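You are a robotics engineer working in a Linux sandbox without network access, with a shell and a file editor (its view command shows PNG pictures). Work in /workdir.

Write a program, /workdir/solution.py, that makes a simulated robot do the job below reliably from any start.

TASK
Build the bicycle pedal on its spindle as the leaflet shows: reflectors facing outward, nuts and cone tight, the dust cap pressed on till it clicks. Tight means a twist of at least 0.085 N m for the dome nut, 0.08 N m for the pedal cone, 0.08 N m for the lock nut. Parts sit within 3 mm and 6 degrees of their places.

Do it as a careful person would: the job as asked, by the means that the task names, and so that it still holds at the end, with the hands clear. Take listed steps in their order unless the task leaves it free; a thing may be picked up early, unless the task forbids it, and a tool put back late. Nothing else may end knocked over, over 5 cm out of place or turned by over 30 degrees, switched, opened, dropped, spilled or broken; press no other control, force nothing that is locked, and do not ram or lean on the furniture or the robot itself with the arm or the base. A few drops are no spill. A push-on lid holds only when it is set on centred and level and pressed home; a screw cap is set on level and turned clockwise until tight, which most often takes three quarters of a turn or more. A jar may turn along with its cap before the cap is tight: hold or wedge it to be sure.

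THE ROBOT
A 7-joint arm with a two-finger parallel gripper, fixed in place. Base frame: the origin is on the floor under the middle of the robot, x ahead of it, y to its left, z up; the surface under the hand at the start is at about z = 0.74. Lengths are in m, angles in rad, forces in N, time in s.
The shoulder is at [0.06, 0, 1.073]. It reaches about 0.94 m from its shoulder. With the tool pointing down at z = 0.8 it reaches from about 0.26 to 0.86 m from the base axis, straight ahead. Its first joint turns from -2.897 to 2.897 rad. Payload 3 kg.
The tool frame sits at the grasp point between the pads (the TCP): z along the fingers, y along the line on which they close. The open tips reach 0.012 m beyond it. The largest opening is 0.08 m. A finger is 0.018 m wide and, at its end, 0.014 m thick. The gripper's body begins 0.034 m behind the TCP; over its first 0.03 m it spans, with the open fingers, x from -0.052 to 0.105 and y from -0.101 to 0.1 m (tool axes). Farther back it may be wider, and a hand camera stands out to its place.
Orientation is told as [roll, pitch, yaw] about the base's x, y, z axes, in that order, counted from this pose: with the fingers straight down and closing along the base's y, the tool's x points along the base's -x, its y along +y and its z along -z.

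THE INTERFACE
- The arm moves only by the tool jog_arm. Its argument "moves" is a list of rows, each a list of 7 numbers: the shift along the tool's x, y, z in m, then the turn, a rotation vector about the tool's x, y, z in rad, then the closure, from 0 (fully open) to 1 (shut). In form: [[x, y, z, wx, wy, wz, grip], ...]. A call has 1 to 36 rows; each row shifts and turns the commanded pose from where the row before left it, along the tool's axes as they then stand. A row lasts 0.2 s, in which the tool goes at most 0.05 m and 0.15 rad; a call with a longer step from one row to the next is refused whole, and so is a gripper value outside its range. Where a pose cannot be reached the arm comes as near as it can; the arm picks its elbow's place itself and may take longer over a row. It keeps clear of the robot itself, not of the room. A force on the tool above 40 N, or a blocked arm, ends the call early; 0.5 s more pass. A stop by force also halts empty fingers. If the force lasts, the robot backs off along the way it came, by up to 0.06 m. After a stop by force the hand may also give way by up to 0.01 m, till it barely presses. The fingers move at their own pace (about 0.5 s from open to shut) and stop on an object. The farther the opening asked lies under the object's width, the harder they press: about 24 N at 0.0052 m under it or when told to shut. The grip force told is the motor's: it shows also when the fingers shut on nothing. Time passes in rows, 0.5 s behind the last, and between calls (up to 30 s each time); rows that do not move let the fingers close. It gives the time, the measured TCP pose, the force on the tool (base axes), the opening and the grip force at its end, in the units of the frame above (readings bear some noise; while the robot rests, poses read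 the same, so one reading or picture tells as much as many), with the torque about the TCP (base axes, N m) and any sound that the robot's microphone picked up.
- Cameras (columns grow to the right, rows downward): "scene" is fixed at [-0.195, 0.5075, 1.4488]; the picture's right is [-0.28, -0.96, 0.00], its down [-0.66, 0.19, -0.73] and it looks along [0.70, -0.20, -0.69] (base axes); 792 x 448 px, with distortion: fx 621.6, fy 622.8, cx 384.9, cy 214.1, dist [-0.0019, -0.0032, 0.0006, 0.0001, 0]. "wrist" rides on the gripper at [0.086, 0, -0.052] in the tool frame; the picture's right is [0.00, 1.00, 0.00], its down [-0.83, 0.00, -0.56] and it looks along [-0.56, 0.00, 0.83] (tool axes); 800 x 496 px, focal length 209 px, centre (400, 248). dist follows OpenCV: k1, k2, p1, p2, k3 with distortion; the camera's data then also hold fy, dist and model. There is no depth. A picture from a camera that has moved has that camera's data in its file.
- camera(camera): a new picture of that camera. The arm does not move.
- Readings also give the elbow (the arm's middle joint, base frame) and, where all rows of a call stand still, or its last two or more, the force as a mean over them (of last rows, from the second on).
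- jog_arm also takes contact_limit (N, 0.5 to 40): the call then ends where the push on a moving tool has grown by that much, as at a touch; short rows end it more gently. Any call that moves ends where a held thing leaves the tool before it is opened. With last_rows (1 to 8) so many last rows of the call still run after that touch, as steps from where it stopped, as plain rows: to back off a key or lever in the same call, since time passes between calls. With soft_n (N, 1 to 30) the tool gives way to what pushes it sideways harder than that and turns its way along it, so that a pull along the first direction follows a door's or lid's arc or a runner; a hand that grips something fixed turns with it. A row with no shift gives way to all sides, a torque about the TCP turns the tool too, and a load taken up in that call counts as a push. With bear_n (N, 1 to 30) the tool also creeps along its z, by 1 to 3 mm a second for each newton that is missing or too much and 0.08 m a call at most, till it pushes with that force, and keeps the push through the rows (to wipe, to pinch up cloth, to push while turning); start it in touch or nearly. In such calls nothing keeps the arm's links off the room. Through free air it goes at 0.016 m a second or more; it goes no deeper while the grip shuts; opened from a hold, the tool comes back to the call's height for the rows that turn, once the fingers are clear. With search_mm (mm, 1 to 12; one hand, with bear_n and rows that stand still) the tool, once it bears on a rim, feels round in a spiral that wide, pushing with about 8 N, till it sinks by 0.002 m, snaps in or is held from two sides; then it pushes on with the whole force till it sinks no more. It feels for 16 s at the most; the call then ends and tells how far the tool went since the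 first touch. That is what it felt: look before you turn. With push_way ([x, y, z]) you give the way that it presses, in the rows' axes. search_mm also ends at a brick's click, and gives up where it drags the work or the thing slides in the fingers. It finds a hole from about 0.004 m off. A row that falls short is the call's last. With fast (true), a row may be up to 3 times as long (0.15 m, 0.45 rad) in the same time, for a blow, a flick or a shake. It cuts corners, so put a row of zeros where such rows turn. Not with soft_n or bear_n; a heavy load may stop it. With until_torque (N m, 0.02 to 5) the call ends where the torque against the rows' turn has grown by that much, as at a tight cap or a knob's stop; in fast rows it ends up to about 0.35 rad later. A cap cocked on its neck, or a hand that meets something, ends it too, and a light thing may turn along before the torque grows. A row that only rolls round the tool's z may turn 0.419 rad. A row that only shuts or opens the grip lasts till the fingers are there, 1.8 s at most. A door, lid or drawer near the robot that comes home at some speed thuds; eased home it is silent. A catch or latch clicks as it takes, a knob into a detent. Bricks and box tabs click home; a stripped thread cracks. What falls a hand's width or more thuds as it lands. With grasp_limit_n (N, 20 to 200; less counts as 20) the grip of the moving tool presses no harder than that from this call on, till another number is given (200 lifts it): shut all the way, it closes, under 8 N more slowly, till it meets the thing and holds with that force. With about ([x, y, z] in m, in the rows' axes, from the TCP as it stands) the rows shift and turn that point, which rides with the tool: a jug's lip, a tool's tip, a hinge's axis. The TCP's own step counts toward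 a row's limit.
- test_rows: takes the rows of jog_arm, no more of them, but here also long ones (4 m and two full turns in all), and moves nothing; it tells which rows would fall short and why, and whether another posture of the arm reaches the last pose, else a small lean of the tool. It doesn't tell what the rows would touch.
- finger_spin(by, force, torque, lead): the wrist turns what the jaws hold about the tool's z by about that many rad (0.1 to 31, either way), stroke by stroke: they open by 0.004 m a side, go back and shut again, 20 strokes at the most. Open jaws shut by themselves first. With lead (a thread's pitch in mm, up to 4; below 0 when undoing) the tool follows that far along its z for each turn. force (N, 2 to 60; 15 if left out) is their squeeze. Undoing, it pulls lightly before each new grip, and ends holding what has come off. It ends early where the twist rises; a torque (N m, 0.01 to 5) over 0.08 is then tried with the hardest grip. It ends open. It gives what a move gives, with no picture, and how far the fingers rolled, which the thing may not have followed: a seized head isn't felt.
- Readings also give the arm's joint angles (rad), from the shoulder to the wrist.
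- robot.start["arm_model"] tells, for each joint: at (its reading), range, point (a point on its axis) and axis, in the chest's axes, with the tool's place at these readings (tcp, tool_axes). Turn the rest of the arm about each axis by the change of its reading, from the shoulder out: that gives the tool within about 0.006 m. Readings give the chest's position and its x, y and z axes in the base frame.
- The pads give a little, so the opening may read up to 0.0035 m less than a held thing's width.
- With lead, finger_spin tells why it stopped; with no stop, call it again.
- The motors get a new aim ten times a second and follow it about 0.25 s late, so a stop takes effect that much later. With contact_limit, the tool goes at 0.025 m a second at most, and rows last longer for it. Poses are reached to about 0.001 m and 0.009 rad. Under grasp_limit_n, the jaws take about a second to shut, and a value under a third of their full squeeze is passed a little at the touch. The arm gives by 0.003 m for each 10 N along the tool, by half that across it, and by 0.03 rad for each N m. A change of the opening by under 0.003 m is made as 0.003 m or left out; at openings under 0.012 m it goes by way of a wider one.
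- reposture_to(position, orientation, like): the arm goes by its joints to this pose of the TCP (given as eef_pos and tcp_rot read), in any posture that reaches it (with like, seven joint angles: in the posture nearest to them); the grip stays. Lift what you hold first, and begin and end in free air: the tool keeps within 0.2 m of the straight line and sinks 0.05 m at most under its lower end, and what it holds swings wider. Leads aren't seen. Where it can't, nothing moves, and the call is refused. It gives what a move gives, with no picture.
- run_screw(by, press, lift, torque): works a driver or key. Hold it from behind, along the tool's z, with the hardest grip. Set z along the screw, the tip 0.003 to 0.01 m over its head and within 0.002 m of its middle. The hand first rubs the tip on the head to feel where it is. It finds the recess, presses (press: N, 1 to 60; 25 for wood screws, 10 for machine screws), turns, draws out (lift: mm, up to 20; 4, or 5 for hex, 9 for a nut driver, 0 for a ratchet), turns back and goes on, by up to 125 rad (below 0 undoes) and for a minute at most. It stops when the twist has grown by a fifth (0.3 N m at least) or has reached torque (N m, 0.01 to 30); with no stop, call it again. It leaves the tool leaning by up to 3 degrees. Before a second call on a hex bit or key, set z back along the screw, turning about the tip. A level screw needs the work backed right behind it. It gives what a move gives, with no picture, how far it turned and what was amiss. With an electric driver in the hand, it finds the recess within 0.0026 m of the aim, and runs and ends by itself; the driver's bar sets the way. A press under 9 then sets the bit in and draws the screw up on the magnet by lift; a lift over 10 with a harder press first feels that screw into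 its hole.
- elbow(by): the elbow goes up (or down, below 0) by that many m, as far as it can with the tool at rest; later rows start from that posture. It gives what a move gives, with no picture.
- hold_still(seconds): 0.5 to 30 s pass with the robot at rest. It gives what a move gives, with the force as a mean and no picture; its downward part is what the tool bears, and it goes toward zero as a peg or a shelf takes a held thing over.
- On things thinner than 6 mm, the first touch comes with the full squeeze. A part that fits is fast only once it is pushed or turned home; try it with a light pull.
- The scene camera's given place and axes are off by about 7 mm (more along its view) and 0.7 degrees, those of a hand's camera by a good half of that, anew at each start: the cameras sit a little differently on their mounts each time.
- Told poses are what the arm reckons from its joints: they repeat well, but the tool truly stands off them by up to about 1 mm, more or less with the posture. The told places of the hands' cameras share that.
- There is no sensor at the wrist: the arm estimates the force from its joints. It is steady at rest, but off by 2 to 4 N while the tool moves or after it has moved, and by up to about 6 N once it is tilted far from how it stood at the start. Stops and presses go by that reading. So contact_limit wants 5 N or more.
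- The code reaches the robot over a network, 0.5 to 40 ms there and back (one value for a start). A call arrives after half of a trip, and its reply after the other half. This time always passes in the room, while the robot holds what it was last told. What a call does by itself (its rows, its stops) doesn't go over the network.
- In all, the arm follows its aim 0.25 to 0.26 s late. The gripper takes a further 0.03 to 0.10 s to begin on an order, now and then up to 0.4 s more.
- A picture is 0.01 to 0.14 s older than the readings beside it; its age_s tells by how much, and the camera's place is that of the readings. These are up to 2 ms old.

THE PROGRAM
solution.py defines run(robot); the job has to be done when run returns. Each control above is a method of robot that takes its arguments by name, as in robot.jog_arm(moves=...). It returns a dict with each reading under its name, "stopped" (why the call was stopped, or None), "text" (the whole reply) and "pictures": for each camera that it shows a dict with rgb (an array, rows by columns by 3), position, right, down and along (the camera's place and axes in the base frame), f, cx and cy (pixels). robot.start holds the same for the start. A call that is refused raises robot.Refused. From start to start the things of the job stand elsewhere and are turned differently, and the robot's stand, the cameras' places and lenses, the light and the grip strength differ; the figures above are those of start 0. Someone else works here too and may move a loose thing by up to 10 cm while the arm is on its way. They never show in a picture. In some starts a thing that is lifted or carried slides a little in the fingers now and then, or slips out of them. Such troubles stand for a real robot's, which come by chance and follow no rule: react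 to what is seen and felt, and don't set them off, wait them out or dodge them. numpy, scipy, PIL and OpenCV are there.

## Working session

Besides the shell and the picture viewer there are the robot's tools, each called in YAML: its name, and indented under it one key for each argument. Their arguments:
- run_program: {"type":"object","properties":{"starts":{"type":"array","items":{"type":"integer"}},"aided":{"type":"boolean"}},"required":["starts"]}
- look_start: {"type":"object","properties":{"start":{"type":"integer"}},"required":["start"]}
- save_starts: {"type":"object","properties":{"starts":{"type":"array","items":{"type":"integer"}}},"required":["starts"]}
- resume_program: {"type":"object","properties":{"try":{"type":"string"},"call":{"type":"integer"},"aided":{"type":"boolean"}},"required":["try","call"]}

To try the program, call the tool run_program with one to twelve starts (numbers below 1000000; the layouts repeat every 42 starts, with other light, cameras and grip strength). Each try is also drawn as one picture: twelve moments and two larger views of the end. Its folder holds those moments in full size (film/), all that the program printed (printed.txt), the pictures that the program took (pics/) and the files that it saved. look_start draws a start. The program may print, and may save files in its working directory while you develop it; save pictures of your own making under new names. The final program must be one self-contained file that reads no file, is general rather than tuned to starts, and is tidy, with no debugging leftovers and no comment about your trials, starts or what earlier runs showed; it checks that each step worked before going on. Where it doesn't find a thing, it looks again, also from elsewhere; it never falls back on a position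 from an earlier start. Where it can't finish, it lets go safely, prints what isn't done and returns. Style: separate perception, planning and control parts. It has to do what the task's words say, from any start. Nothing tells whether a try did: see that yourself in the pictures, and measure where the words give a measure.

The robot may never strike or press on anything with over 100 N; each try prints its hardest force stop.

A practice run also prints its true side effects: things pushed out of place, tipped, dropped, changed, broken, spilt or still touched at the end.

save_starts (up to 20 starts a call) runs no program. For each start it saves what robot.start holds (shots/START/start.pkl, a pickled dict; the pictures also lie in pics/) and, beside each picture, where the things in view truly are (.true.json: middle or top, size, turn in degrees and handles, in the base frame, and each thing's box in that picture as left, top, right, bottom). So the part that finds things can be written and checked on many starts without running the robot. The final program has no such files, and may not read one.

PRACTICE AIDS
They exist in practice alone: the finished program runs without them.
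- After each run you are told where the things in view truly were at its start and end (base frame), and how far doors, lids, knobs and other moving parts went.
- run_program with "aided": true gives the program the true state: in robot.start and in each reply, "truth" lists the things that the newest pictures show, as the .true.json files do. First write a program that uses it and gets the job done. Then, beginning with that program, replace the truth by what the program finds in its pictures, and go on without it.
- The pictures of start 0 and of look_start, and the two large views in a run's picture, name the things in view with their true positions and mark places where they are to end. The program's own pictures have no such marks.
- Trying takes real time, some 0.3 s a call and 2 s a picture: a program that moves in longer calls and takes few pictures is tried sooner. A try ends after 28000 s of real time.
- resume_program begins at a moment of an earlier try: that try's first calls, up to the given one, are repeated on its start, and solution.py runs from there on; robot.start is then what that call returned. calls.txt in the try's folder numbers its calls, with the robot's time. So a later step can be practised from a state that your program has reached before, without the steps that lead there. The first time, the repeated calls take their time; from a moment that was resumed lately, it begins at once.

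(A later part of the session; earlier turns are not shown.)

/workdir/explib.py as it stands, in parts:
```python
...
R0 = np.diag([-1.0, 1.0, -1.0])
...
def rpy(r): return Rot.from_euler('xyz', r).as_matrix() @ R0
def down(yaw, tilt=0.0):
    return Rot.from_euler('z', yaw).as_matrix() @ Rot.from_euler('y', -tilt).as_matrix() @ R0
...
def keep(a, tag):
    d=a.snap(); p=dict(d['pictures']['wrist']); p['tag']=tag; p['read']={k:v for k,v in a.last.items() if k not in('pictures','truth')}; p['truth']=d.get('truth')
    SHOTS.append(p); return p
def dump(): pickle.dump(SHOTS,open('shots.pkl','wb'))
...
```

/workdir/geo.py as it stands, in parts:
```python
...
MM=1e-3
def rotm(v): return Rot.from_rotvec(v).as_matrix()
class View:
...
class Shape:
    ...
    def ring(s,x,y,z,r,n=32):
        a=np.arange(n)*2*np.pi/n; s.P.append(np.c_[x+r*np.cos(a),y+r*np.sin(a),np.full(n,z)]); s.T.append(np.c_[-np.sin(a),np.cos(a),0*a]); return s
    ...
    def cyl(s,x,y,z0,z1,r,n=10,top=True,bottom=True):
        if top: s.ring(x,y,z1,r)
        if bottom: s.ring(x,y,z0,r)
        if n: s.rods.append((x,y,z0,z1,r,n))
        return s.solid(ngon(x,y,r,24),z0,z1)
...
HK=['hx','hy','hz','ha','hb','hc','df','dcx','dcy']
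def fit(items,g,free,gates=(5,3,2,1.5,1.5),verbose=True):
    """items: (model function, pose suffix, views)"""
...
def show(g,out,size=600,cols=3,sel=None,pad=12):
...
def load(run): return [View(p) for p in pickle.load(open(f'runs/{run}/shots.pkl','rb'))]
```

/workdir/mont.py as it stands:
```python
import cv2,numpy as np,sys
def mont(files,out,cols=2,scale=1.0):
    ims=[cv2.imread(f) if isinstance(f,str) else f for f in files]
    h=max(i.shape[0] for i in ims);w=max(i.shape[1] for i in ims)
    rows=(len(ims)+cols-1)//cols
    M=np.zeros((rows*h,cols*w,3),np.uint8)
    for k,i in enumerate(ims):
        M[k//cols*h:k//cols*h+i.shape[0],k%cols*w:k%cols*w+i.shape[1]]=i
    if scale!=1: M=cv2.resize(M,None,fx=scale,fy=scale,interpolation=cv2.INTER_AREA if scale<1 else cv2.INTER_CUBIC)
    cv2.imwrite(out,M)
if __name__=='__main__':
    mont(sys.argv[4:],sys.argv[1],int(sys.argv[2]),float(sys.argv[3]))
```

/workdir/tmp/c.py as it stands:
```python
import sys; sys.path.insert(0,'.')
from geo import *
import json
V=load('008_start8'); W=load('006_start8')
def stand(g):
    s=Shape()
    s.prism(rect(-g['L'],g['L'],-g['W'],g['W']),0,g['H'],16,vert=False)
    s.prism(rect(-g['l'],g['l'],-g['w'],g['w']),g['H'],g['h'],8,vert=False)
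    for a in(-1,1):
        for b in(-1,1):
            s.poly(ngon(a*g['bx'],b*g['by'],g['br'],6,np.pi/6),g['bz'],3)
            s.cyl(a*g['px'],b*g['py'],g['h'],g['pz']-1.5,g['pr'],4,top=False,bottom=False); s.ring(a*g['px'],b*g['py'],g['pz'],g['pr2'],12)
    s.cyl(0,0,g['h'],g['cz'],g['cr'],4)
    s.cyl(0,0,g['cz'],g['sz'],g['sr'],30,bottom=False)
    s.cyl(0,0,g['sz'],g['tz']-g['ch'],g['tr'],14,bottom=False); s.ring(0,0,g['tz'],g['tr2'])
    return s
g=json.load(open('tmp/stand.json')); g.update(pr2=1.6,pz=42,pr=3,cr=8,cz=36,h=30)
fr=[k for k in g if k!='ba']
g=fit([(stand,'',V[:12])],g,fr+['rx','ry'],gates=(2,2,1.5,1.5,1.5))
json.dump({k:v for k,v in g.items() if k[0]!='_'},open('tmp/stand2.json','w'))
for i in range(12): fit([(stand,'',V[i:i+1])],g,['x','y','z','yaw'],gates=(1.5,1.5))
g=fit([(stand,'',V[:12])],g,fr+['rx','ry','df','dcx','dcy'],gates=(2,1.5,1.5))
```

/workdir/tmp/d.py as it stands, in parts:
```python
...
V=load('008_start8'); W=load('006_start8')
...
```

View /workdir/tmp/m1.png

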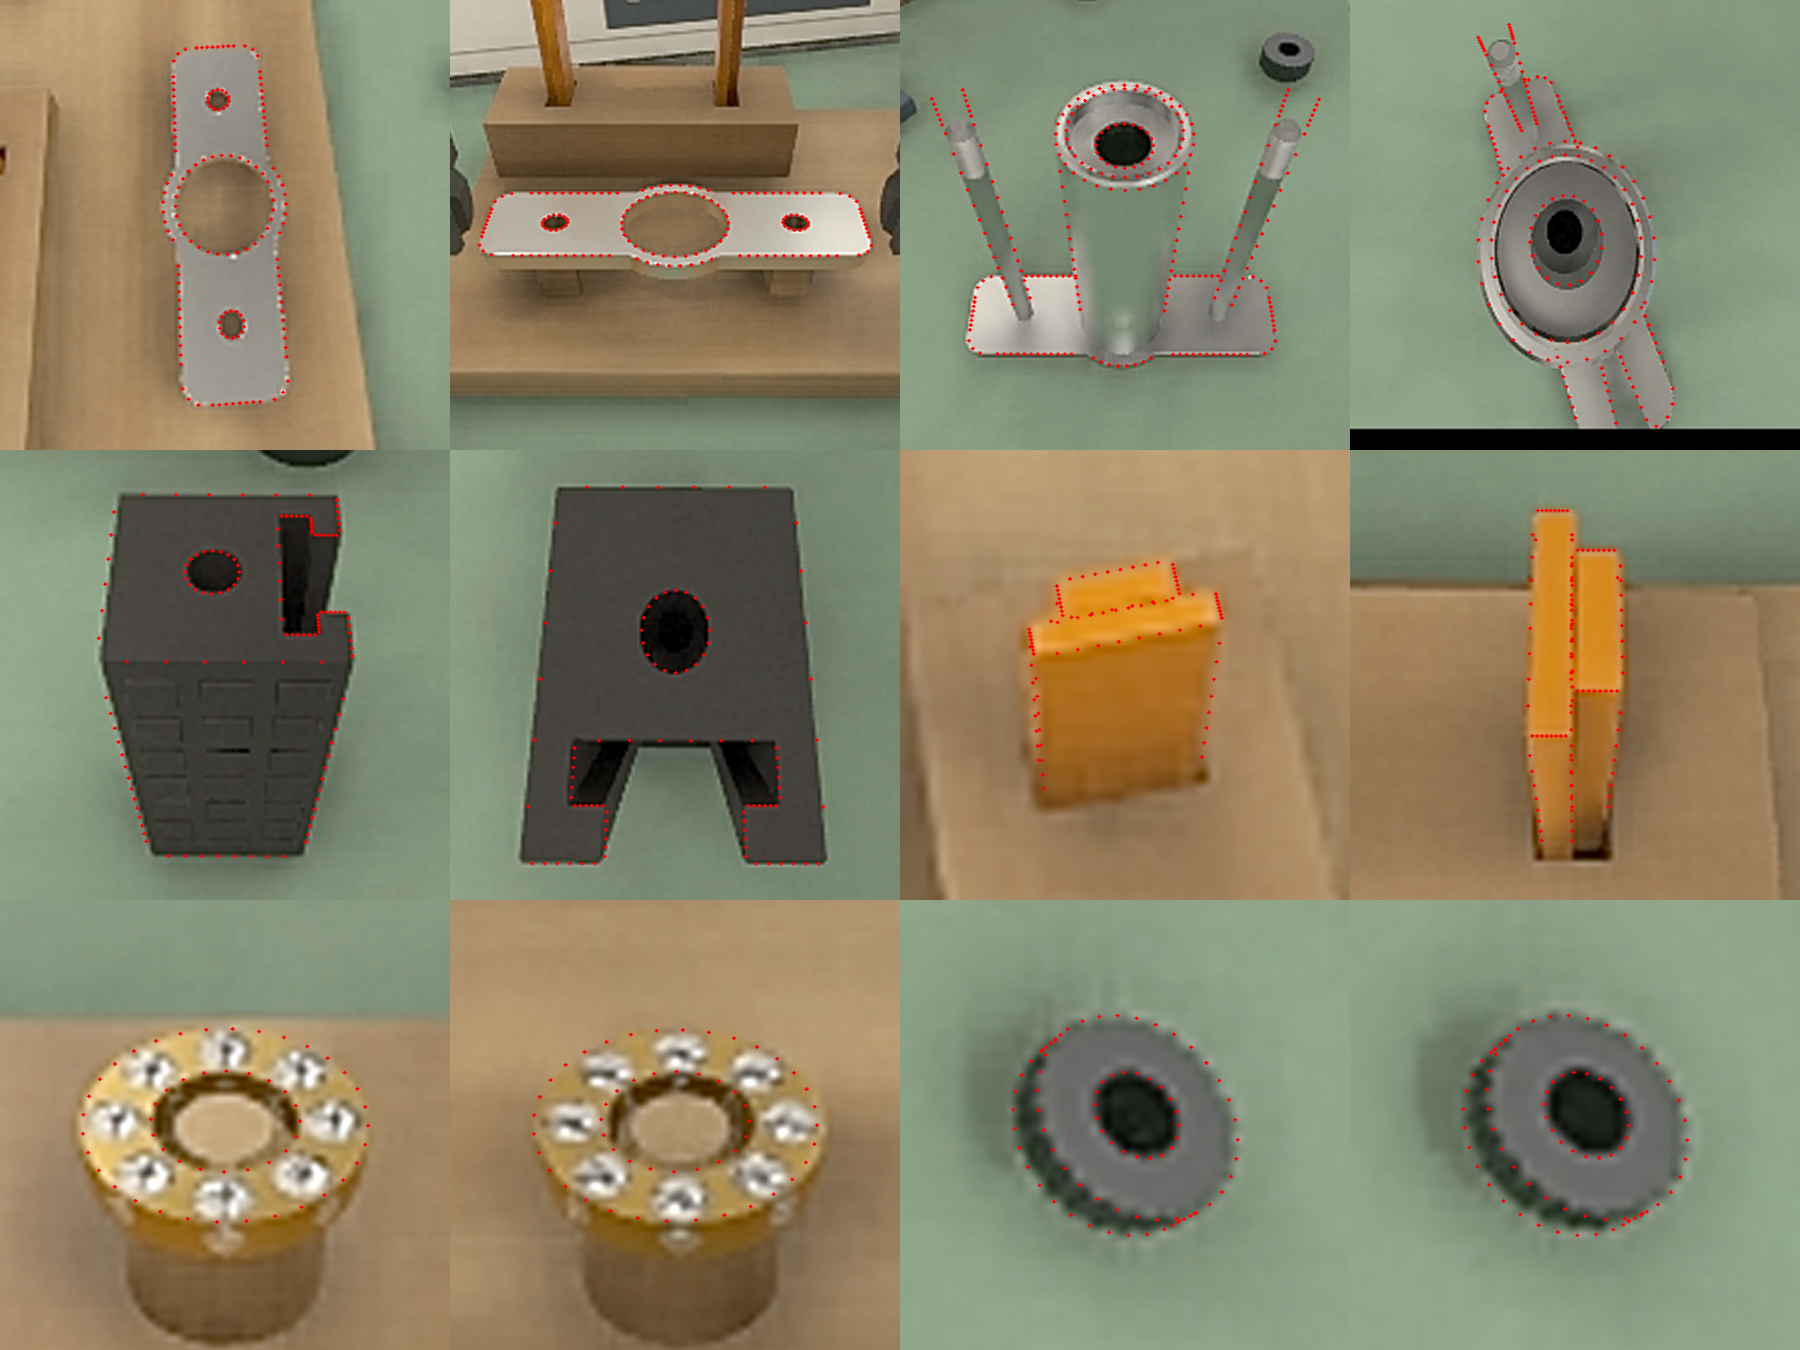

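```bash
cd /workdir
python3 - <<'E'
import cv2,pickle,numpy as np
from mont import mont
S=pickle.load(open('runs/007_start8/shots.pkl','rb'))
ims=[(255*(cv2.rotate(s['rgb'][...,::-1].copy(),cv2.ROTATE_180)/255)**.6).astype(np.uint8) for s in S]
mont([ims[i][20:200,260:540] for i in (0,1,2,6)],'tmp/m1.png',2,3.2)
E
```

```text
(no output)
```

View /workdir/tmp/m1.png

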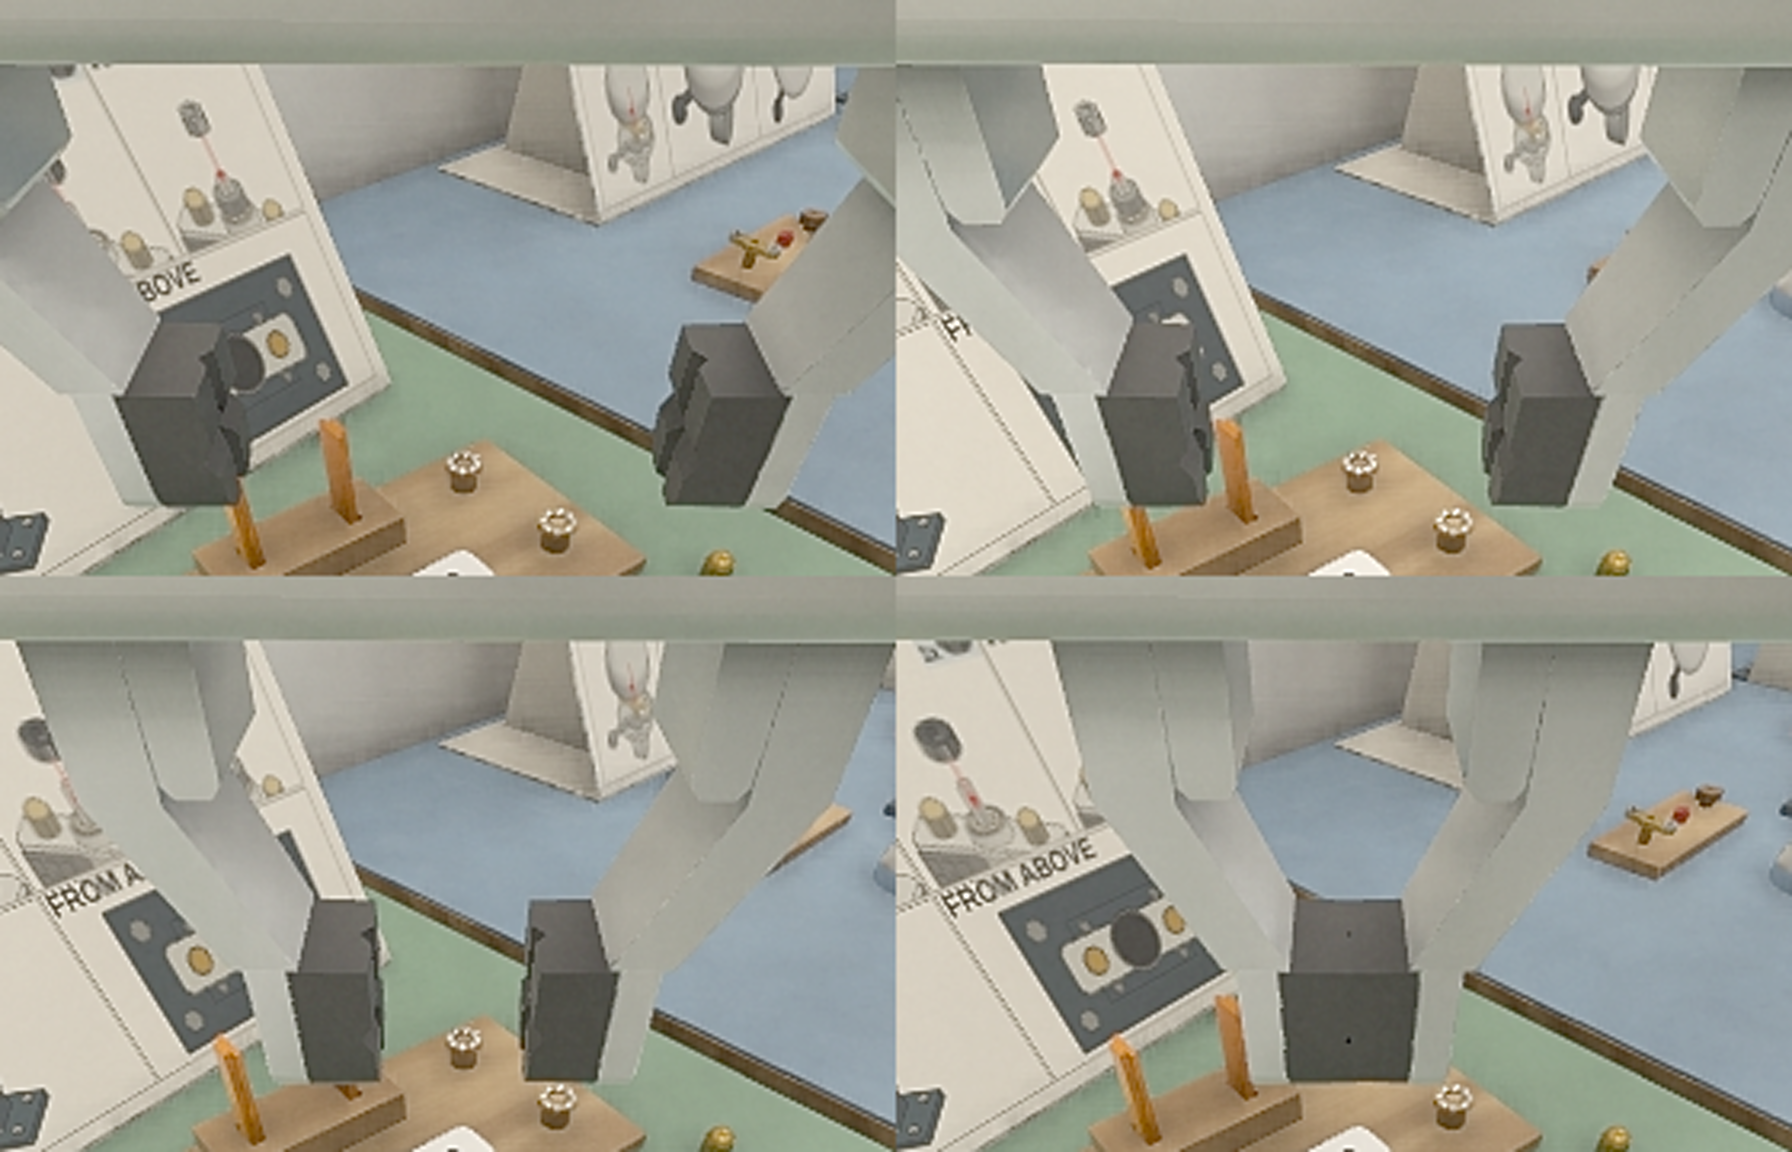

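```bash
cd /workdir; python3 - <<'E'
import re
src=open('tmp/d.py').read().split('ims=[]')[0]
exec(src)
CAM_T=np.array([86,0,-52.]); CR=np.array([[0,1,0],[-0.8275,0,-0.5615],[-0.5615,0,0.8275]]).T
h=np.array([H[k] for k in HK[:6]]); ct=CAM_T+CR@h[:3]; cr=CR@rotm(h[3:]*MM); print('cam in tool',ct)
for name,(x,y),X in [('pad tl',(1278,973),8.7),('pad tr',(1419,973),8.7),('pad bl',(1288,1080),8.7),('pad br',(1411,1080),8.7),('pad far tl',(1294,900),-8.7),('tip outer',(1253,1081),8.7),('outer1',(1235,970),8.7),('kink',(1080,775),10.5),('top',(1055,642),10.5),('inner knuckle',(1236,790),10),('body edge',(1350,640),20)]:
    u,v=799-(260+(x-896)/3.2),495-(20+(y-576)/3.2); r=cr@np.array([(u-399.5)/209,(v-247.5)/209,1]); print(name,(ct+r*(X-ct[0])/r[0]).round(1))
def do(m,views,g,free=('x','y','z','yaw')):
    g=fit([(m,'',views)],{**g,**H},['x','y','yaw'],gates=(5,3),verbose=False); print(m.__name__,end=' ')
    return fit([(m,'',views)],g,list(free),gates=(3,2,1.5,1.5,1.2))
do(tread,V[0:6],dict(x=290,y=573,z=740.5,yaw=-135,a=12,b=15,w=12,h=68,s0=7.7,s1=11.7,sw=8.5,lw=5.5,r=3.1))
do(refl,V[19:23],dict(x=449,y=504.5,z=809.2,yaw=127,t=2.8,w=7.9,t2=6.2,w2=5,d=-.3))
do(race,V[19:22]+V[16:19],dict(x=518.5,y=411,z=764.1,yaw=0,r=9.3,ri=4.85))
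do(dome,V[32:34],dict(x=153.5,y=661,z=740,yaw=0,r=7,h=10),('x','y'))
def rod(g):
    s=Shape()
    for a in(-1,1): s.cyl(a*28,0,g['z0'],g['z1'],g['r'],6,top=False); s.ring(a*28,0,g['z2'],g['r2'],12)
    return s
g=do(rod,V[23:26]+W[11:14],dict(x=214.96,y=367.15,z=740,yaw=82.95,z0=70,z1=77,z2=78,r=2.5,r2=1.8),('z0','z1','z2','r','r2'))
show(g,'tmp/m1.png',500,3,[0,1,4])
E
```

```text
cam in tool [ 84.06020317   0.71457324 -48.16399033]
pad tl [ 8.7  8.2 -5.5]
pad tr [ 8.7 -8.2 -5.5]
pad bl [8.7 8.  9.3]
pad br [ 8.7 -8.6  9.3]
pad far tl [-8.7  7.  -5.5]
tip outer [ 8.7 12.7  9.5]
outer1 [ 8.7 13.1 -5.8]
kink [ 10.5  24.5 -24.9]
top [ 10.5  23.6 -33.6]
inner knuckle [ 10.   10.6 -23.7]
body edge [ 20.    0.2 -35.7]
tread med|r| 0.217 n 867 x=288.76(0.02) y=574.02(0.04) z=739.84(0.06) yaw=-134.67(0.12)
refl med|r| 0.248 n 408 x=448.67(0.02) y=504.72(0.03) z=809.31(0.05) yaw=125.86(0.30)
race med|r| 0.322 n 316 x=519.07(0.04) y=411.14(0.04) z=763.52(0.04) yaw=1.95(12.49)
dome med|r| 0.148 n 69 x=152.17(0.07) y=662.05(0.09)
rod med|r| 0.290 n 493 z0=72.57(0.05) z1=76.72(12.50) z2=78.47(0.06) r=2.56(0.02) r2=2.02(0.03)
```

View /workdir/tmp/m1.png

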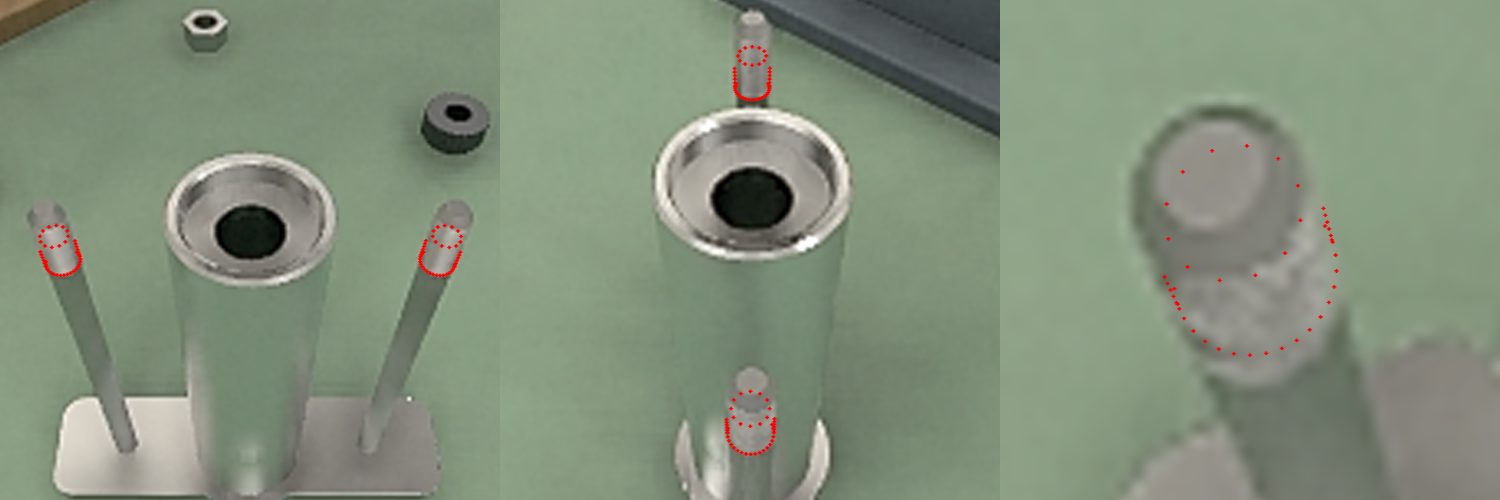

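```bash
cd /workdir; cat >> explib.py <<'E'
M=1e-3
class A2(Arm):
    """tracks the commanded pose"""
    def __init__(s,robot):
        s.r=robot; s.last=robot.start; s.sync(); s.grip=1-s.last['finger_gap']/0.08 if s.last['grasp_force']<5 else 1.0; s.grip=min(1,max(0,s.grip)); s.log=open('log.txt','w')
    def sync(s): s.p=np.array(s.last['eef_pos']); s.R=rpy(s.last['tcp_rot'])
    def take(s,d): s.last=d; s.log.write(d['text']+'\n\n'); s.log.flush(); return d
    def go(s,p,R=None,step=0.045,grip=None,pad=0,**kw):
        if grip is not None: s.grip=grip
        R=s.R if R is None else R
        rows=s.rows(p,R,step)+[[0]*6+[float(s.grip)]]*pad
        for i in range(0,len(rows),36):
            d=s.take(s.r.jog_arm(moves=rows[i:i+36],**kw))
            if d['stopped']: s.sync(); s.say('STOP '+d['stopped'][:150]); return d
        s.p=np.array(p,float); s.R=R
        return d
    def z(s,z,**kw): return s.go([*s.p[:2],z*M],**kw)
    def gap(s,w,**kw):
        s.grip=1-w/80; return s.take(s.r.jog_arm(moves=[[0]*6+[s.grip]],**kw))
    def over(s,x,y,yaw,z=930,**kw):
        if s.p[2]<z*M-0.002: s.z(z)
        return s.go([x*M,y*M,z*M],down(np.radians(yaw)),**kw)
    def say(s,tag):
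        d=s.last; print(tag,'t%.0f'%d['time'],np.round(np.array(d['eef_pos'])*1000,1),d['tcp_rot'],'F',d['wrist_force'],'M',d['moment'],'g %.1f'%(d['finger_gap']*1000),d['grasp_force'],{k:v for k,v in d.items() if k not in ('stopped','text','time','eef_pos','tcp_rot','wrist_force','moment','finger_gap','grasp_force','joint angles','elbow',"joints allow a turn about the tool's z of",'chest position','chest axes','pictures','truth')} or '')
ST=np.array([287.4,501.3]); SY=-44.8; SX=np.array([np.cos(np.radians(SY)),np.sin(np.radians(SY))])
E
cat > body.py <<'E'
def run(robot):
    a = A2(robot)
    a.over(400,280,37,grip=1); a.z(765); a.z(745,step=0.002,contact_limit=5); a.say('table')
    a.z(800); a.gap(32)
    a.over(472.2,368,37,820); a.z(770,pad=1); keep(a,'race pre'); a.gap(0); a.say('race'); a.z(790,step=0.01); keep(a,'race held')
    a.over(*ST,45,900); a.z(895,pad=1); keep(a,'race above'); a.z(862,step=0.003,contact_limit=6); a.say('race on'); keep(a,'race on'); a.gap(32); a.say('open'); a.z(910,pad=1); keep(a,'after')
    a.gap(40); a.over(215,367.2,82.95,860); a.z(820,pad=1); keep(a,'frame pre'); a.gap(0); a.say('frame'); a.z(840,step=0.01); keep(a,'frame held')
    a.over(*ST,SY+180,975); a.z(968,pad=1); keep(a,'frame above'); a.z(855,step=0.004,contact_limit=8); a.say('frame on'); keep(a,'frame on')
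    a.gap(40); a.z(910,pad=1); keep(a,'after')
    dump()
E
cat explib.py body.py > solution.py; cat > vw.py <<'E'
import sys,cv2,pickle,numpy as np,glob
from mont import mont
run=sorted(glob.glob('runs/*'))[-1] if sys.argv[1]=='-' else glob.glob('runs/'+sys.argv[1]+'*')[0]
S=pickle.load(open(run+'/shots.pkl','rb'))
sel=[int(x) for x in sys.argv[2].split(',')] if len(sys.argv)>2 and sys.argv[2]!='-' else range(len(S))
x0,y0,x1,y1=[int(x) for x in sys.argv[3].split(',')] if len(sys.argv)>3 else (300,60,500,330)
cols=int(sys.argv[4]) if len(sys.argv)>4 else 5; sc=min(4,1700/cols/(x1-x0))
ims=[]
for i in sel:
    im=(255*(cv2.rotate(S[i]['rgb'][...,::-1].copy(),cv2.ROTATE_180)/255)**.75).astype(np.uint8)[y0:y1,x0:x1]
    im=cv2.resize(im,None,fx=sc,fy=sc,interpolation=cv2.INTER_CUBIC); cv2.putText(im,f"{i} {S[i]['tag']}",(5,18),0,.6,(0,0,255),2); ims.append(im)
mont(ims,'tmp/m1.png',cols)
E
```

```text
(no output)
```

run_program:
  starts: [8]

```text
start 8: the program ran to its end; ended at 39 s after 37 calls; force stops 0; side effects: none; picture: runs/009_start8/film.png
truly, at the start (base frame, m): pedal ball race middle [0.473, 0.367, 0.762], turned -53.0 degrees; pedal ball race middle [0.519, 0.41, 0.762], turned -53.0 degrees; pedal frame middle [0.216, 0.366, 0.782], turned 83.0 degrees; rubber tread middle [0.078, 0.571, 0.774], turned -62.0 degrees; pedal reflector middle [0.448, 0.506, 0.779], turned 127.0 degrees; rubber tread middle [0.289, 0.572, 0.774], turned -135.0 degrees; pedal reflector middle [0.477, 0.466, 0.779], turned -53.0 degrees; end plate middle [0.416, 0.439, 0.764], turned -53.0 degrees; dome nut middle [0.154, 0.66, 0.747], turned 131.0 degrees; dome nut middle [0.46, 0.289, 0.747], turned 20.0 degrees; pedal cone middle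 [0.313, 0.287, 0.745], turned -141.0 degrees; lock nut middle [0.374, 0.361, 0.744], turned 143.0 degrees; dust cap middle [0.175, 0.601, 0.757], turned -64.0 degrees; pedal parts board middle [0.458, 0.433, 0.753], turned -53.0 degrees; pedal leaflet middle [0.531, 0.661, 0.873], turned -40.0 degrees
truly, at the end (base frame, m): pedal ball race middle [0.519, 0.411, 0.762], turned -53.0 degrees; pedal frame middle [0.289, 0.501, 0.821], turned 135.0 degrees; rubber tread middle [0.078, 0.571, 0.774], turned -62.0 degrees; pedal reflector middle [0.447, 0.508, 0.779], turned 127.0 degrees; rubber tread middle [0.289, 0.572, 0.774], turned -135.0 degrees; pedal reflector middle [0.477, 0.467, 0.779], turned -53.0 degrees; end plate middle [0.416, 0.44, 0.764], turned -53.0 degrees; dome nut middle [0.154, 0.66, 0.747], turned 131.0 degrees; dome nut middle [0.46, 0.289, 0.747], turned 20.0 degrees; pedal cone middle [0.313, 0.287, 0.745], turned -141.0 degrees; lock nut middle [0.374, 0.361, 0.744], turned 143.0 degrees; dust cap middle [0.175, 0.601, 0.757], turned -64.0 degrees; pedal parts board middle [0.458, 0.435, 0.753], turned -53.0 degrees; pedal leaflet middle [0.531, 0.661, 0.873], turned -40.0 degrees; snap ring middle [0.05, 0.795, 0.762], turned -45.0 degrees; hub ball race middle [0.004, 0.753, 0.762], turned -45.0 degrees
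STOP stopped in row 9: the force on the tool changed by as much as was asked; the commanded pose now lies on the row's line, as far along as the tool got t5 [399.4 279.5 751.7] [0.002, 0.0, 0.646] F [0.1, 0.2, 1.0] M [0.03, 0.13, 0.11] g 0.0 22.9 {'stopped in row 9': "the force on the tool changed by as much as was asked; the commanded pose now lies on the row's line, as far along as the tool got"}
table t5 [399.4 279.5 751.7] [0.002, 0.0, 0.646] F [0.1, 0.2, 1.0] M [0.03, 0.13, 0.11] g 0.0 22.9 {'stopped in row 9': "the force on the tool changed by as much as was asked; the commanded pose now lies on the row's line, as far along as the tool got"}
race t11 [472.3 368.7 770.1] [0.0, -0.002, 0.646] F [-0.8, 0.5, -0.5] M [0.04, -0.03, -0.02] g 17.5 28.9 {'mean force': [-0.86, 0.66, -0.51]}
STOP stopped in row 3: the force on the tool changed by as much as was asked; the commanded pose now lies on the row's line, as far along as the tool got t19 [287.9 502.3 891.6] [-0.002, 0.002, 0.785] F [-0.6, 1.9, -0.9] M [-0.08, 0.0, -0.09] g 17.5 28.9 {'stopped in row 3': "the force on the tool changed by as much as was asked; the commanded pose now lies on the row's line, as far along as the tool got"}
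race on t19 [287.9 502.3 891.6] [-0.002, 0.002, 0.785] F [-0.6, 1.9, -0.9] M [-0.08, 0.0, -0.09] g 17.5 28.9 {'stopped in row 3': "the force on the tool changed by as much as was asked; the commanded pose now lies on the row's line, as far along as the tool got"}
open t20 [287.9 502.3 891.5] [-0.002, 0.002, 0.785] F [-0.7, 2.0, -1.2] M [-0.1, 0.0, -0.09] g 31.7 0.1 {'mean force': [-0.59, 1.96, -1.09]}
frame t25 [214.8 367.2 819.9] [0.0, -0.005, 1.449] F [-1.4, 0.3, -0.3] M [-0.03, 0.08, -0.03] g 23.8 29.3 {'mean force': [-1.08, 0.51, -1.02]}
frame on t36 [287.3 501.8 858.7] [-0.001, 0.002, 2.359] F [-1.6, 0.1, 6.3] M [-0.2, -0.05, 0.08] g 23.8 28.9
```

```bash
cd /workdir; python3 vw.py -
```

```text
(no output)
```

View /workdir/tmp/m1.png

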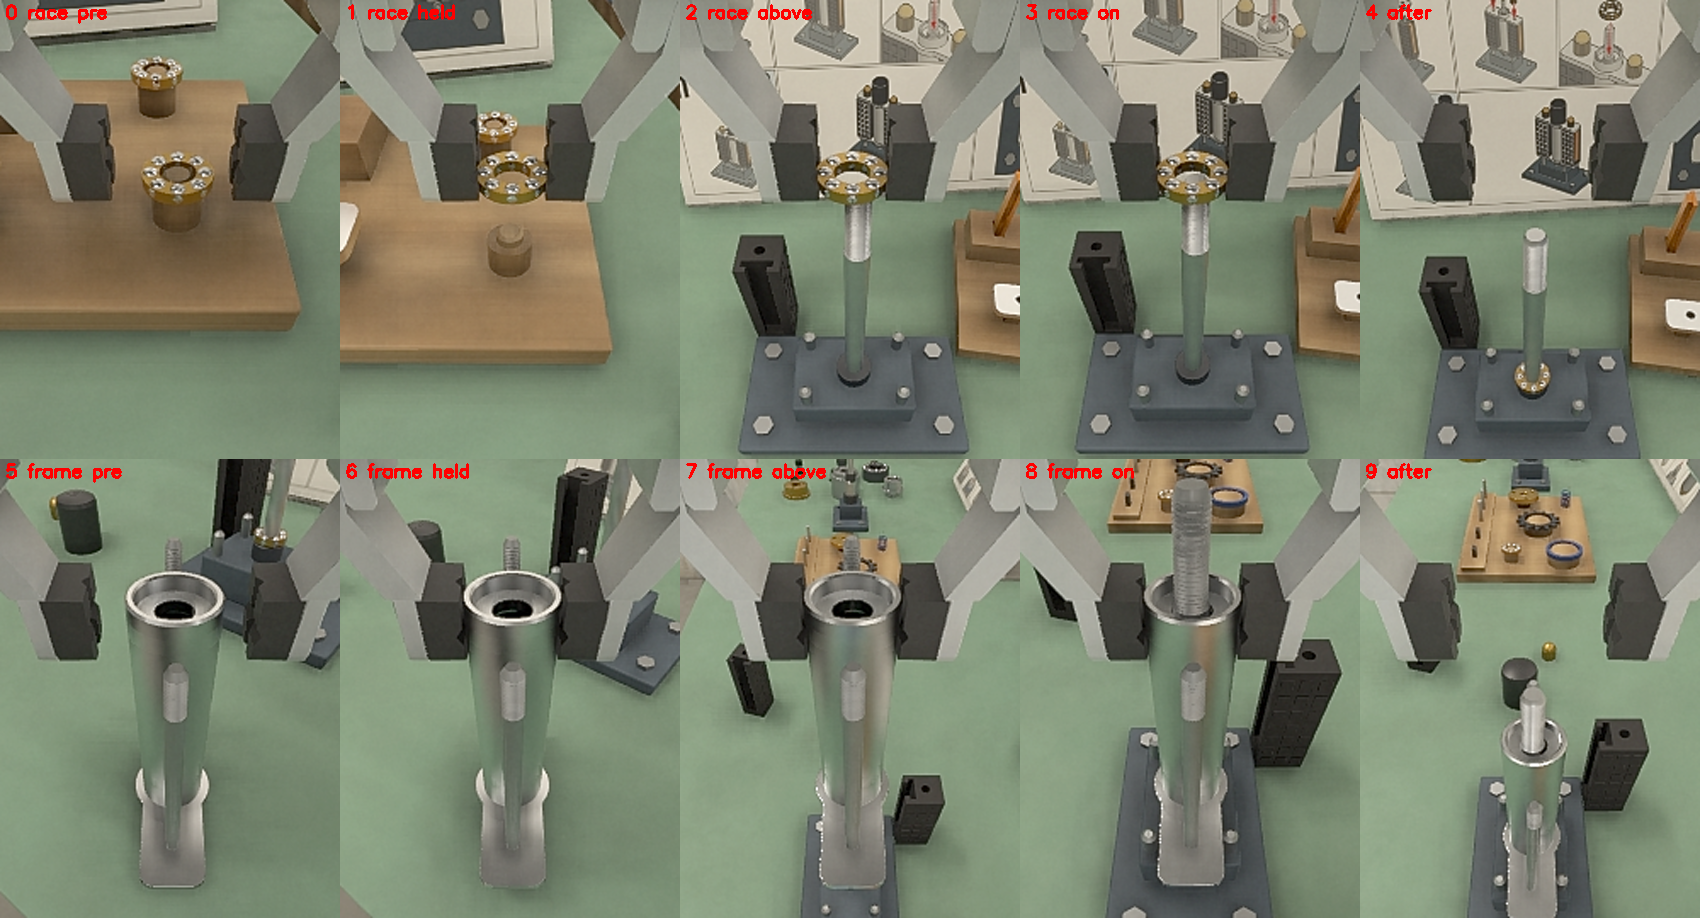

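```bash
cd /workdir; python3 - <<'E'
exec(open('tmp/d.py').read().split('ims=[]')[0])
exec(open('tmp/c.py').read().split("W=load('006_start8')")[1].split('g=json')[0])
P=pickle.load(open('runs/009_start8/shots.pkl','rb')); U=[View(p) for p in P]
CAM_T=np.array([86,0,-52.]); CR=np.array([[0,1,0],[-0.8275,0,-0.5615],[-0.5615,0,0.8275]]).T
for p,v in zip(P,U):
    R=v.R0@CR.T; print(p['tag'],p['read']['eef_pos'],(v.p0*1000-R@CAM_T).round(2),(R.T@(v.p0-p['read']['eef_pos'])*1000).round(2),p['read']['tcp_rot'],Rot.from_matrix(R@np.diag([-1,1,-1])).as_euler('xyz').round(4),p['read']['joint angles'])
fit([(race,'',U[:1])],{**H,**dict(x=472.2,y=368,z=764.1,yaw=0,r=9.3,ri=4.85)},['x','y'])
for i in (2,3,4): fit([(stand,'',U[i:i+1])],S,['x','y','z','yaw'])
E
```

```text
race pre [0.4724, 0.3687, 0.7701] [471.9  369.17 770.3 ] [ 86.12   0.68 -52.2 ] [0.0, -0.002, 0.646] [ 0.0025 -0.0012  0.6468] [0.857, 0.564, -0.112, 2.175, 0.152, 0.41, -0.024]
race held [0.4722, 0.3682, 0.7897] [472.   368.46 789.8 ] [ 86.     0.33 -52.1 ] [0.0, 0.0, 0.646] [ 0.0025 -0.0011  0.6467] [0.864, 0.513, -0.122, 2.189, 0.141, 0.445, -0.016]
race above [0.2869, 0.5021, 0.8949] [286.56 502.62 895.24] [ 85.88   0.61 -52.34] [-0.002, 0.002, 0.785] [4.000e-04 7.000e-04 7.857e-01] [1.183, 0.269, -0.035, 2.215, 0.014, 0.66, 0.353]
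race on [0.2879, 0.5023, 0.8916] [287.43 502.44 891.63] [ 86.24   0.43 -52.04] [-0.002, 0.002, 0.785] [0.0009 0.0008 0.7857] [1.18, 0.278, -0.033, 2.215, 0.014, 0.653, 0.349]
after [0.2879, 0.5021, 0.9106] [287.45 502.41 910.62] [ 86.1    0.53 -52.03] [-0.002, 0.002, 0.785] [0.0009 0.0009 0.7853] [1.178, 0.239, -0.031, 2.21, 0.01, 0.695, 0.353]
frame pre [0.2149, 0.3672, 0.82] [214.57 367.33 820.31] [ 85.91   0.35 -52.31] [0.0, -0.005, 1.449] [ 1.0000e-03 -7.1000e-03  1.4487e+00] [1.115, 0.141, 0.051, 2.726, -0.024, 0.269, -0.26]
frame held [0.2147, 0.367, 0.8396] [214.36 367.11 839.77] [ 85.94   0.35 -52.17] [0.0, -0.005, 1.449] [ 1.1000e-03 -6.6000e-03  1.4487e+00] [1.11, 0.073, 0.059, 2.735, -0.012, 0.328, -0.269]
frame above [0.2868, 0.5012, 0.9687] [287.02 501.32 969.09] [ 86.07  -0.24 -52.39] [-0.003, 0.002, 2.359] [-2.70e-03 -1.00e-03  2.36e+00] [1.157, 0.133, -0.01, 2.183, -0.002, 0.824, -1.211]
frame on [0.2873, 0.5018, 0.8587] [287.55 502.17 858.71] [ 85.92  -0.44 -52.02] [-0.001, 0.002, 2.359] [-1.00e-03 -1.30e-03  2.36e+00] [1.178, 0.346, -0.031, 2.22, 0.016, 0.576, -1.225]
after [0.2867, 0.5014, 0.9103] [286.52 501.53 910.6 ] [ 8.578e+01  3.000e-02 -5.231e+01] [-0.003, 0.002, 2.359] [-2.8000e-03 -1.2000e-03  2.3599e+00] [1.169, 0.236, -0.023, 2.218, 0.005, 0.686, -1.215]
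med|r| 0.179 n 54 x=471.75(0.05) y=367.32(0.05)
med|r| 0.207 n 494 x=287.61(0.04) y=501.53(0.04) z=740.92(0.08) yaw=-44.77(0.06)
med|r| 0.189 n 493 x=287.57(0.03) y=501.51(0.03) z=740.83(0.05) yaw=-44.83(0.05)
med|r| 0.182 n 493 x=287.58(0.04) y=501.44(0.04) z=740.42(0.07) yaw=-44.79(0.06)
```

```bash
cd /workdir; cat > body.py <<'E'
def run(robot):
    a = A2(robot)
    a.R=np.array(robot.start['arm_model']['tool_axes']).T; a.R=Rot.from_matrix(a.R).as_matrix()
    rng=np.random.default_rng(0)
    def k(tag):
        p=keep(a,tag); p['cmd']=(a.p.copy(),a.R.copy())
    k('start')
    for i in range(7):
        a.over(*(ST+rng.uniform(-120,60,2)),rng.uniform(-40,150),940,pad=1); k('far')
        a.over(*ST,[45,45,135,135,-45,-45,45][i],925,pad=1); k('over')
        a.z(920,pad=1); k('down5')
        a.z(910,step=0.002,pad=1); k('down10 slow')
        a.take(robot.hold_still(seconds=1)); k('hold')
    dump()
E
cat explib.py body.py > solution.py; cat > tmp/e.py <<'E'
exec(open('tmp/d.py').read().split('ims=[]')[0])
exec(open('tmp/c.py').read().split("W=load('006_start8')")[1].split('g=json')[0])
import glob
P=pickle.load(open(sorted(glob.glob('runs/*'))[-1]+'/shots.pkl','rb')); U=[View(p) for p in P]
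CAM_T=np.array([86,0,-52.]); CR=Rot.from_matrix(np.array([[0,1,0],[-0.8275,0,-0.5615],[-0.5615,0,0.8275]]).T).as_matrix()
np.set_printoptions(suppress=True,linewidth=200)
for p,v in zip(P,U):
    R=v.R0@CR.T; c,Rc=p['cmd']; Re=Rot.from_euler('xyz',p['read']['tcp_rot']).as_matrix()@np.diag([-1,1,-1])
    g=fit([(stand,'',[v])],S,['x','y','z','yaw'],gates=(2,1.5),verbose=False) if p['tag'] not in('far','start') else S
    print('%-12s'%p['tag'],'eef-cmd',((p['read']['eef_pos']-c)*1000).round(1),(Rot.from_matrix(Re@Rc.T).as_rotvec()*1000).round(1),'cam-cmd',(v.p0*1000-R@CAM_T-c*1000).round(1),(Rot.from_matrix(R@Rc.T).as_rotvec()*1000).round(1),'%.2f %.2f %.2f'%(g['x'],g['y'],g['z']))
E
```

```text
(no output)
```

run_program:
  starts: [8]

```text
start 8: the program ran to its end; ended at 77 s after 77 calls; force stops 0; side effects: none; picture: runs/010_start8/film.png
truly, at the start (base frame, m): pedal ball race middle [0.473, 0.367, 0.762], turned -53.0 degrees; pedal ball race middle [0.519, 0.41, 0.762], turned -53.0 degrees; pedal frame middle [0.216, 0.366, 0.782], turned 83.0 degrees; rubber tread middle [0.078, 0.571, 0.774], turned -62.0 degrees; pedal reflector middle [0.448, 0.506, 0.779], turned 127.0 degrees; rubber tread middle [0.289, 0.572, 0.774], turned -135.0 degrees; pedal reflector middle [0.477, 0.466, 0.779], turned -53.0 degrees; end plate middle [0.416, 0.439, 0.764], turned -53.0 degrees; dome nut middle [0.154, 0.66, 0.747], turned 131.0 degrees; dome nut middle [0.46, 0.289, 0.747], turned 20.0 degrees; pedal cone middle [0.313, 0.287, 0.745], turned -141.0 degrees; lock nut middle [0.374, 0.361, 0.744], turned 143.0 degrees; dust cap middle [0.175, 0.601, 0.757], turned -64.0 degrees; pedal parts board middle [0.458, 0.433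, 0.753], turned -53.0 degrees; pedal leaflet middle [0.531, 0.661, 0.873], turned -40.0 degrees
truly, at the end (base frame, m): pedal ball race middle [0.473, 0.367, 0.762], turned -53.0 degrees; pedal ball race middle [0.519, 0.41, 0.762], turned -53.0 degrees; pedal frame middle [0.216, 0.366, 0.782], turned 83.0 degrees; rubber tread middle [0.078, 0.571, 0.774], turned -62.0 degrees; pedal reflector middle [0.448, 0.506, 0.779], turned 127.0 degrees; rubber tread middle [0.289, 0.572, 0.774], turned -135.0 degrees; pedal reflector middle [0.477, 0.466, 0.779], turned -53.0 degrees; end plate middle [0.416, 0.439, 0.764], turned -53.0 degrees; dome nut middle [0.154, 0.66, 0.747], turned 131.0 degrees; dome nut middle [0.46, 0.289, 0.747], turned 20.0 degrees; pedal cone middle [0.313, 0.287, 0.745], turned -141.0 degrees; lock nut middle [0.374, 0.361, 0.744], turned 143.0 degrees; dust cap middle [0.175, 0.601, 0.757], turned -64.0 degrees; pedal parts board middle [0.458, 0.433, 0.753], turned -53.0 degrees; pedal leaflet middle [0.531, 0.661, 0.873], turned -40.0 degrees; snap ring middle [0.05, 0.795, 0.762], turned -45.0 degrees
```

```bash
cd /workdir; python3 tmp/e.py
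```

```text
start        eef-cmd [0. 0. 0.] [-0.9 -0.3 -0.7] cam-cmd [-0.4  0.5  0. ] [0.6 0.6 0.7] 287.38 501.34 741.14
far          eef-cmd [-0.7 -0.4 -0.5] [ 1.1  1.7 -3.7] cam-cmd [-1.   0.4 -0.7] [ 2.1  2.6 -3.3] 287.38 501.34 741.14
over         eef-cmd [-0.2  0.1 -0.1] [ 2.8  5.7 -2.4] cam-cmd [-0.8  0.5 -0. ] [ 3.8  5.8 -0.8] 287.20 501.59 740.54
down5        eef-cmd [ 0.   0.  -0.4] [ 2.8  5.7 -3.4] cam-cmd [-0.7  0.4 -0.2] [ 3.8  5.4 -2.1] 287.36 501.52 740.66
down10 slow  eef-cmd [-0.2 -0.2 -0.5] [ 2.8  5.7 -3.4] cam-cmd [-0.7  0.3 -0.5] [ 3.6  5.7 -2.2] 287.40 501.45 740.57
hold         eef-cmd [-0.2 -0.2 -0.4] [ 2.8  5.7 -3.4] cam-cmd [-0.6  0.4 -0.4] [ 3.7  5.6 -2.1] 287.47 501.54 740.56
far          eef-cmd [-0.1 -0.3 -0.3] [ 1.4 -1.5 -2.7] cam-cmd [-0.   0.2  0.2] [ 3.   2.  -1.2] 287.38 501.34 741.14
over         eef-cmd [ 0.3  0.4 -0.5] [-2.1  2.1 -0.4] cam-cmd [-0.4  0.7 -0.2] [-0.5  3.4  1. ] 287.31 501.68 740.97
down5        eef-cmd [ 0.   0.4 -0.6] [-2.1  2.1  1.6] cam-cmd [-0.2  0.9 -0.6] [-0.6  3.3  2.1] 287.45 501.62 740.67
down10 slow  eef-cmd [ 0.2  0.3 -0.8] [-2.1  2.1  1.6] cam-cmd [-0.1  0.7 -0.7] [-0.9  3.4  2. ] 287.57 501.49 740.77
hold         eef-cmd [ 0.2  0.4 -0.7] [-2.1  2.1  1.6] cam-cmd [-0.1  0.7 -0.6] [-0.7  3.5  2. ] 287.56 501.48 740.76
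far          eef-cmd [-0.4  0.1 -0.9] [-3.6  1.8  4.4] cam-cmd [-0.8  0.6 -0.8] [-1.5  2.6  3.8] 287.38 501.34 741.14
over         eef-cmd [ 0.6 -0.2 -1.1] [-2.8  0.  -2.2] cam-cmd [ 0.4 -0.  -0.9] [-0.5  2.6 -1.1] 287.14 501.40 740.83
down5        eef-cmd [ 0.1  0.2 -1.3] [-2.8  0.  -3.2] cam-cmd [ 0.2  0.5 -0.9] [ 0.2  2.8 -2.7] 287.39 501.57 740.83
down10 slow  eef-cmd [ 0.   0.  -1.3] [-2.8  0.  -3.2] cam-cmd [-0.1  0.2 -1. ] [-0.7  2.6 -2.7] 287.29 501.39 740.98
hold         eef-cmd [ 0.   0.1 -1.2] [-2.8  0.  -3.2] cam-cmd [ 0.   0.2 -0.8] [-0.6  2.6 -2.7] 287.38 501.33 741.10
far          eef-cmd [-0.2  0.3 -1.9] [-0.3  2.8  0.1] cam-cmd [-0.6  1.  -1.8] [-0.1  3.9  0.1] 287.38 501.34 741.14
over         eef-cmd [ 0.1  0.2 -1.6] [ 0.   0.  -2.2] cam-cmd [ 0.6  0.4 -1.5] [ 2.9  2.3 -0.4] 287.39 501.33 740.83
down5        eef-cmd [ 0.1  0.2 -1.7] [ 0.   0.  -0.2] cam-cmd [ 0.2  0.4 -1.3] [3.  2.5 0.7] 287.18 501.48 741.10
down10 slow  eef-cmd [ 0.  -0.2 -1.9] [ 0.   0.  -0.2] cam-cmd [ 0.1  0.  -1.5] [2.8 2.1 0.8] 287.25 501.13 740.97
hold         eef-cmd [ 0.1 -0.2 -1.8] [ 0.   0.  -0.2] cam-cmd [ 0.2  0.  -1.4] [2.9 2.  0.7] 287.31 501.16 741.00
far          eef-cmd [-0.2  0.2 -2.1] [-1.7 -2.3 -0.5] cam-cmd [-0.3  0.4 -1.7] [0.9 0.6 0.1] 287.38 501.34 741.14
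over         eef-cmd [ 0.   0.1 -1.9] [-4.9  0.7 -1.6] cam-cmd [-0.5  1.1 -1.7] [-3.8  0.9 -0.6] 287.44 501.33 740.52
down5        eef-cmd [-0.5  0.2 -1.2] [-4.2 -1.4  1.4] cam-cmd [-0.7  0.8 -1.4] [-3.2  0.2  1. ] 287.53 501.45 740.73
down10 slow  eef-cmd [ 0.2 -0.3 -2.1] [-4.9  0.7 -0.6] cam-cmd [-0.2  0.5 -2. ] [-3.4  0.8  1.1] 287.47 501.54 740.76
hold         eef-cmd [ 0.3 -0.3 -1.9] [-3.5 -0.7 -0.6] cam-cmd [-0.2  0.5 -1.9] [-3.3  0.7  1.1] 287.46 501.51 740.74
far          eef-cmd [-0.   0.1 -1.5] [-1.4 -2.7  4.6] cam-cmd [-0.2  0.6 -1.1] [-0.1 -2.   5.2] 287.38 501.34 741.14
over         eef-cmd [-0.3 -0.5 -2. ] [ 0.   0.  -1.6] cam-cmd [-0.8  0.1 -2. ] [ 0.9  0.8 -0.2] 287.37 501.21 740.75
down5        eef-cmd [-0.4 -0.2 -1.8] [0.  0.  0.4] cam-cmd [-1.   0.5 -1.7] [0.4 0.9 1.1] 287.14 501.53 741.15
down10 slow  eef-cmd [-0.3 -0.1 -2.3] [0.  0.  0.4] cam-cmd [-0.8  0.8 -2.4] [0.7 0.6 0.7] 287.47 501.50 740.48
hold         eef-cmd [-0.3 -0.1 -2.3] [0.  0.  0.4] cam-cmd [-0.8  0.8 -2.4] [0.7 0.6 0.7] 287.50 501.49 740.39
far          eef-cmd [ 0.3 -0.3 -2.3] [ 4.4 -0.6 -4.8] cam-cmd [-0.1  0.4 -2.3] [ 4.  -0.4 -4.2] 287.38 501.34 741.14
over         eef-cmd [-0.7 -0.3 -2.2] [-1.4 -1.4  3.6] cam-cmd [-0.7 -0.1 -2.5] [0.6 0.  4.2] 287.69 501.59 740.34
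down5        eef-cmd [-0.1  0.2 -2.5] [-1.4 -1.4  2.6] cam-cmd [-0.6  0.6 -2.1] [ 0.8 -0.2  2.4] 287.35 501.65 740.78
down10 slow  eef-cmd [-0.3  0.  -2.6] [-1.4 -1.4  2.6] cam-cmd [-0.6  0.4 -2.1] [ 0.8 -0.   2.2] 287.45 501.69 740.83
hold         eef-cmd [-0.2  0.  -2.5] [-1.4 -1.4  2.6] cam-cmd [-0.5  0.4 -2. ] [ 1.  -0.1  2.1] 287.49 501.67 740.90
```

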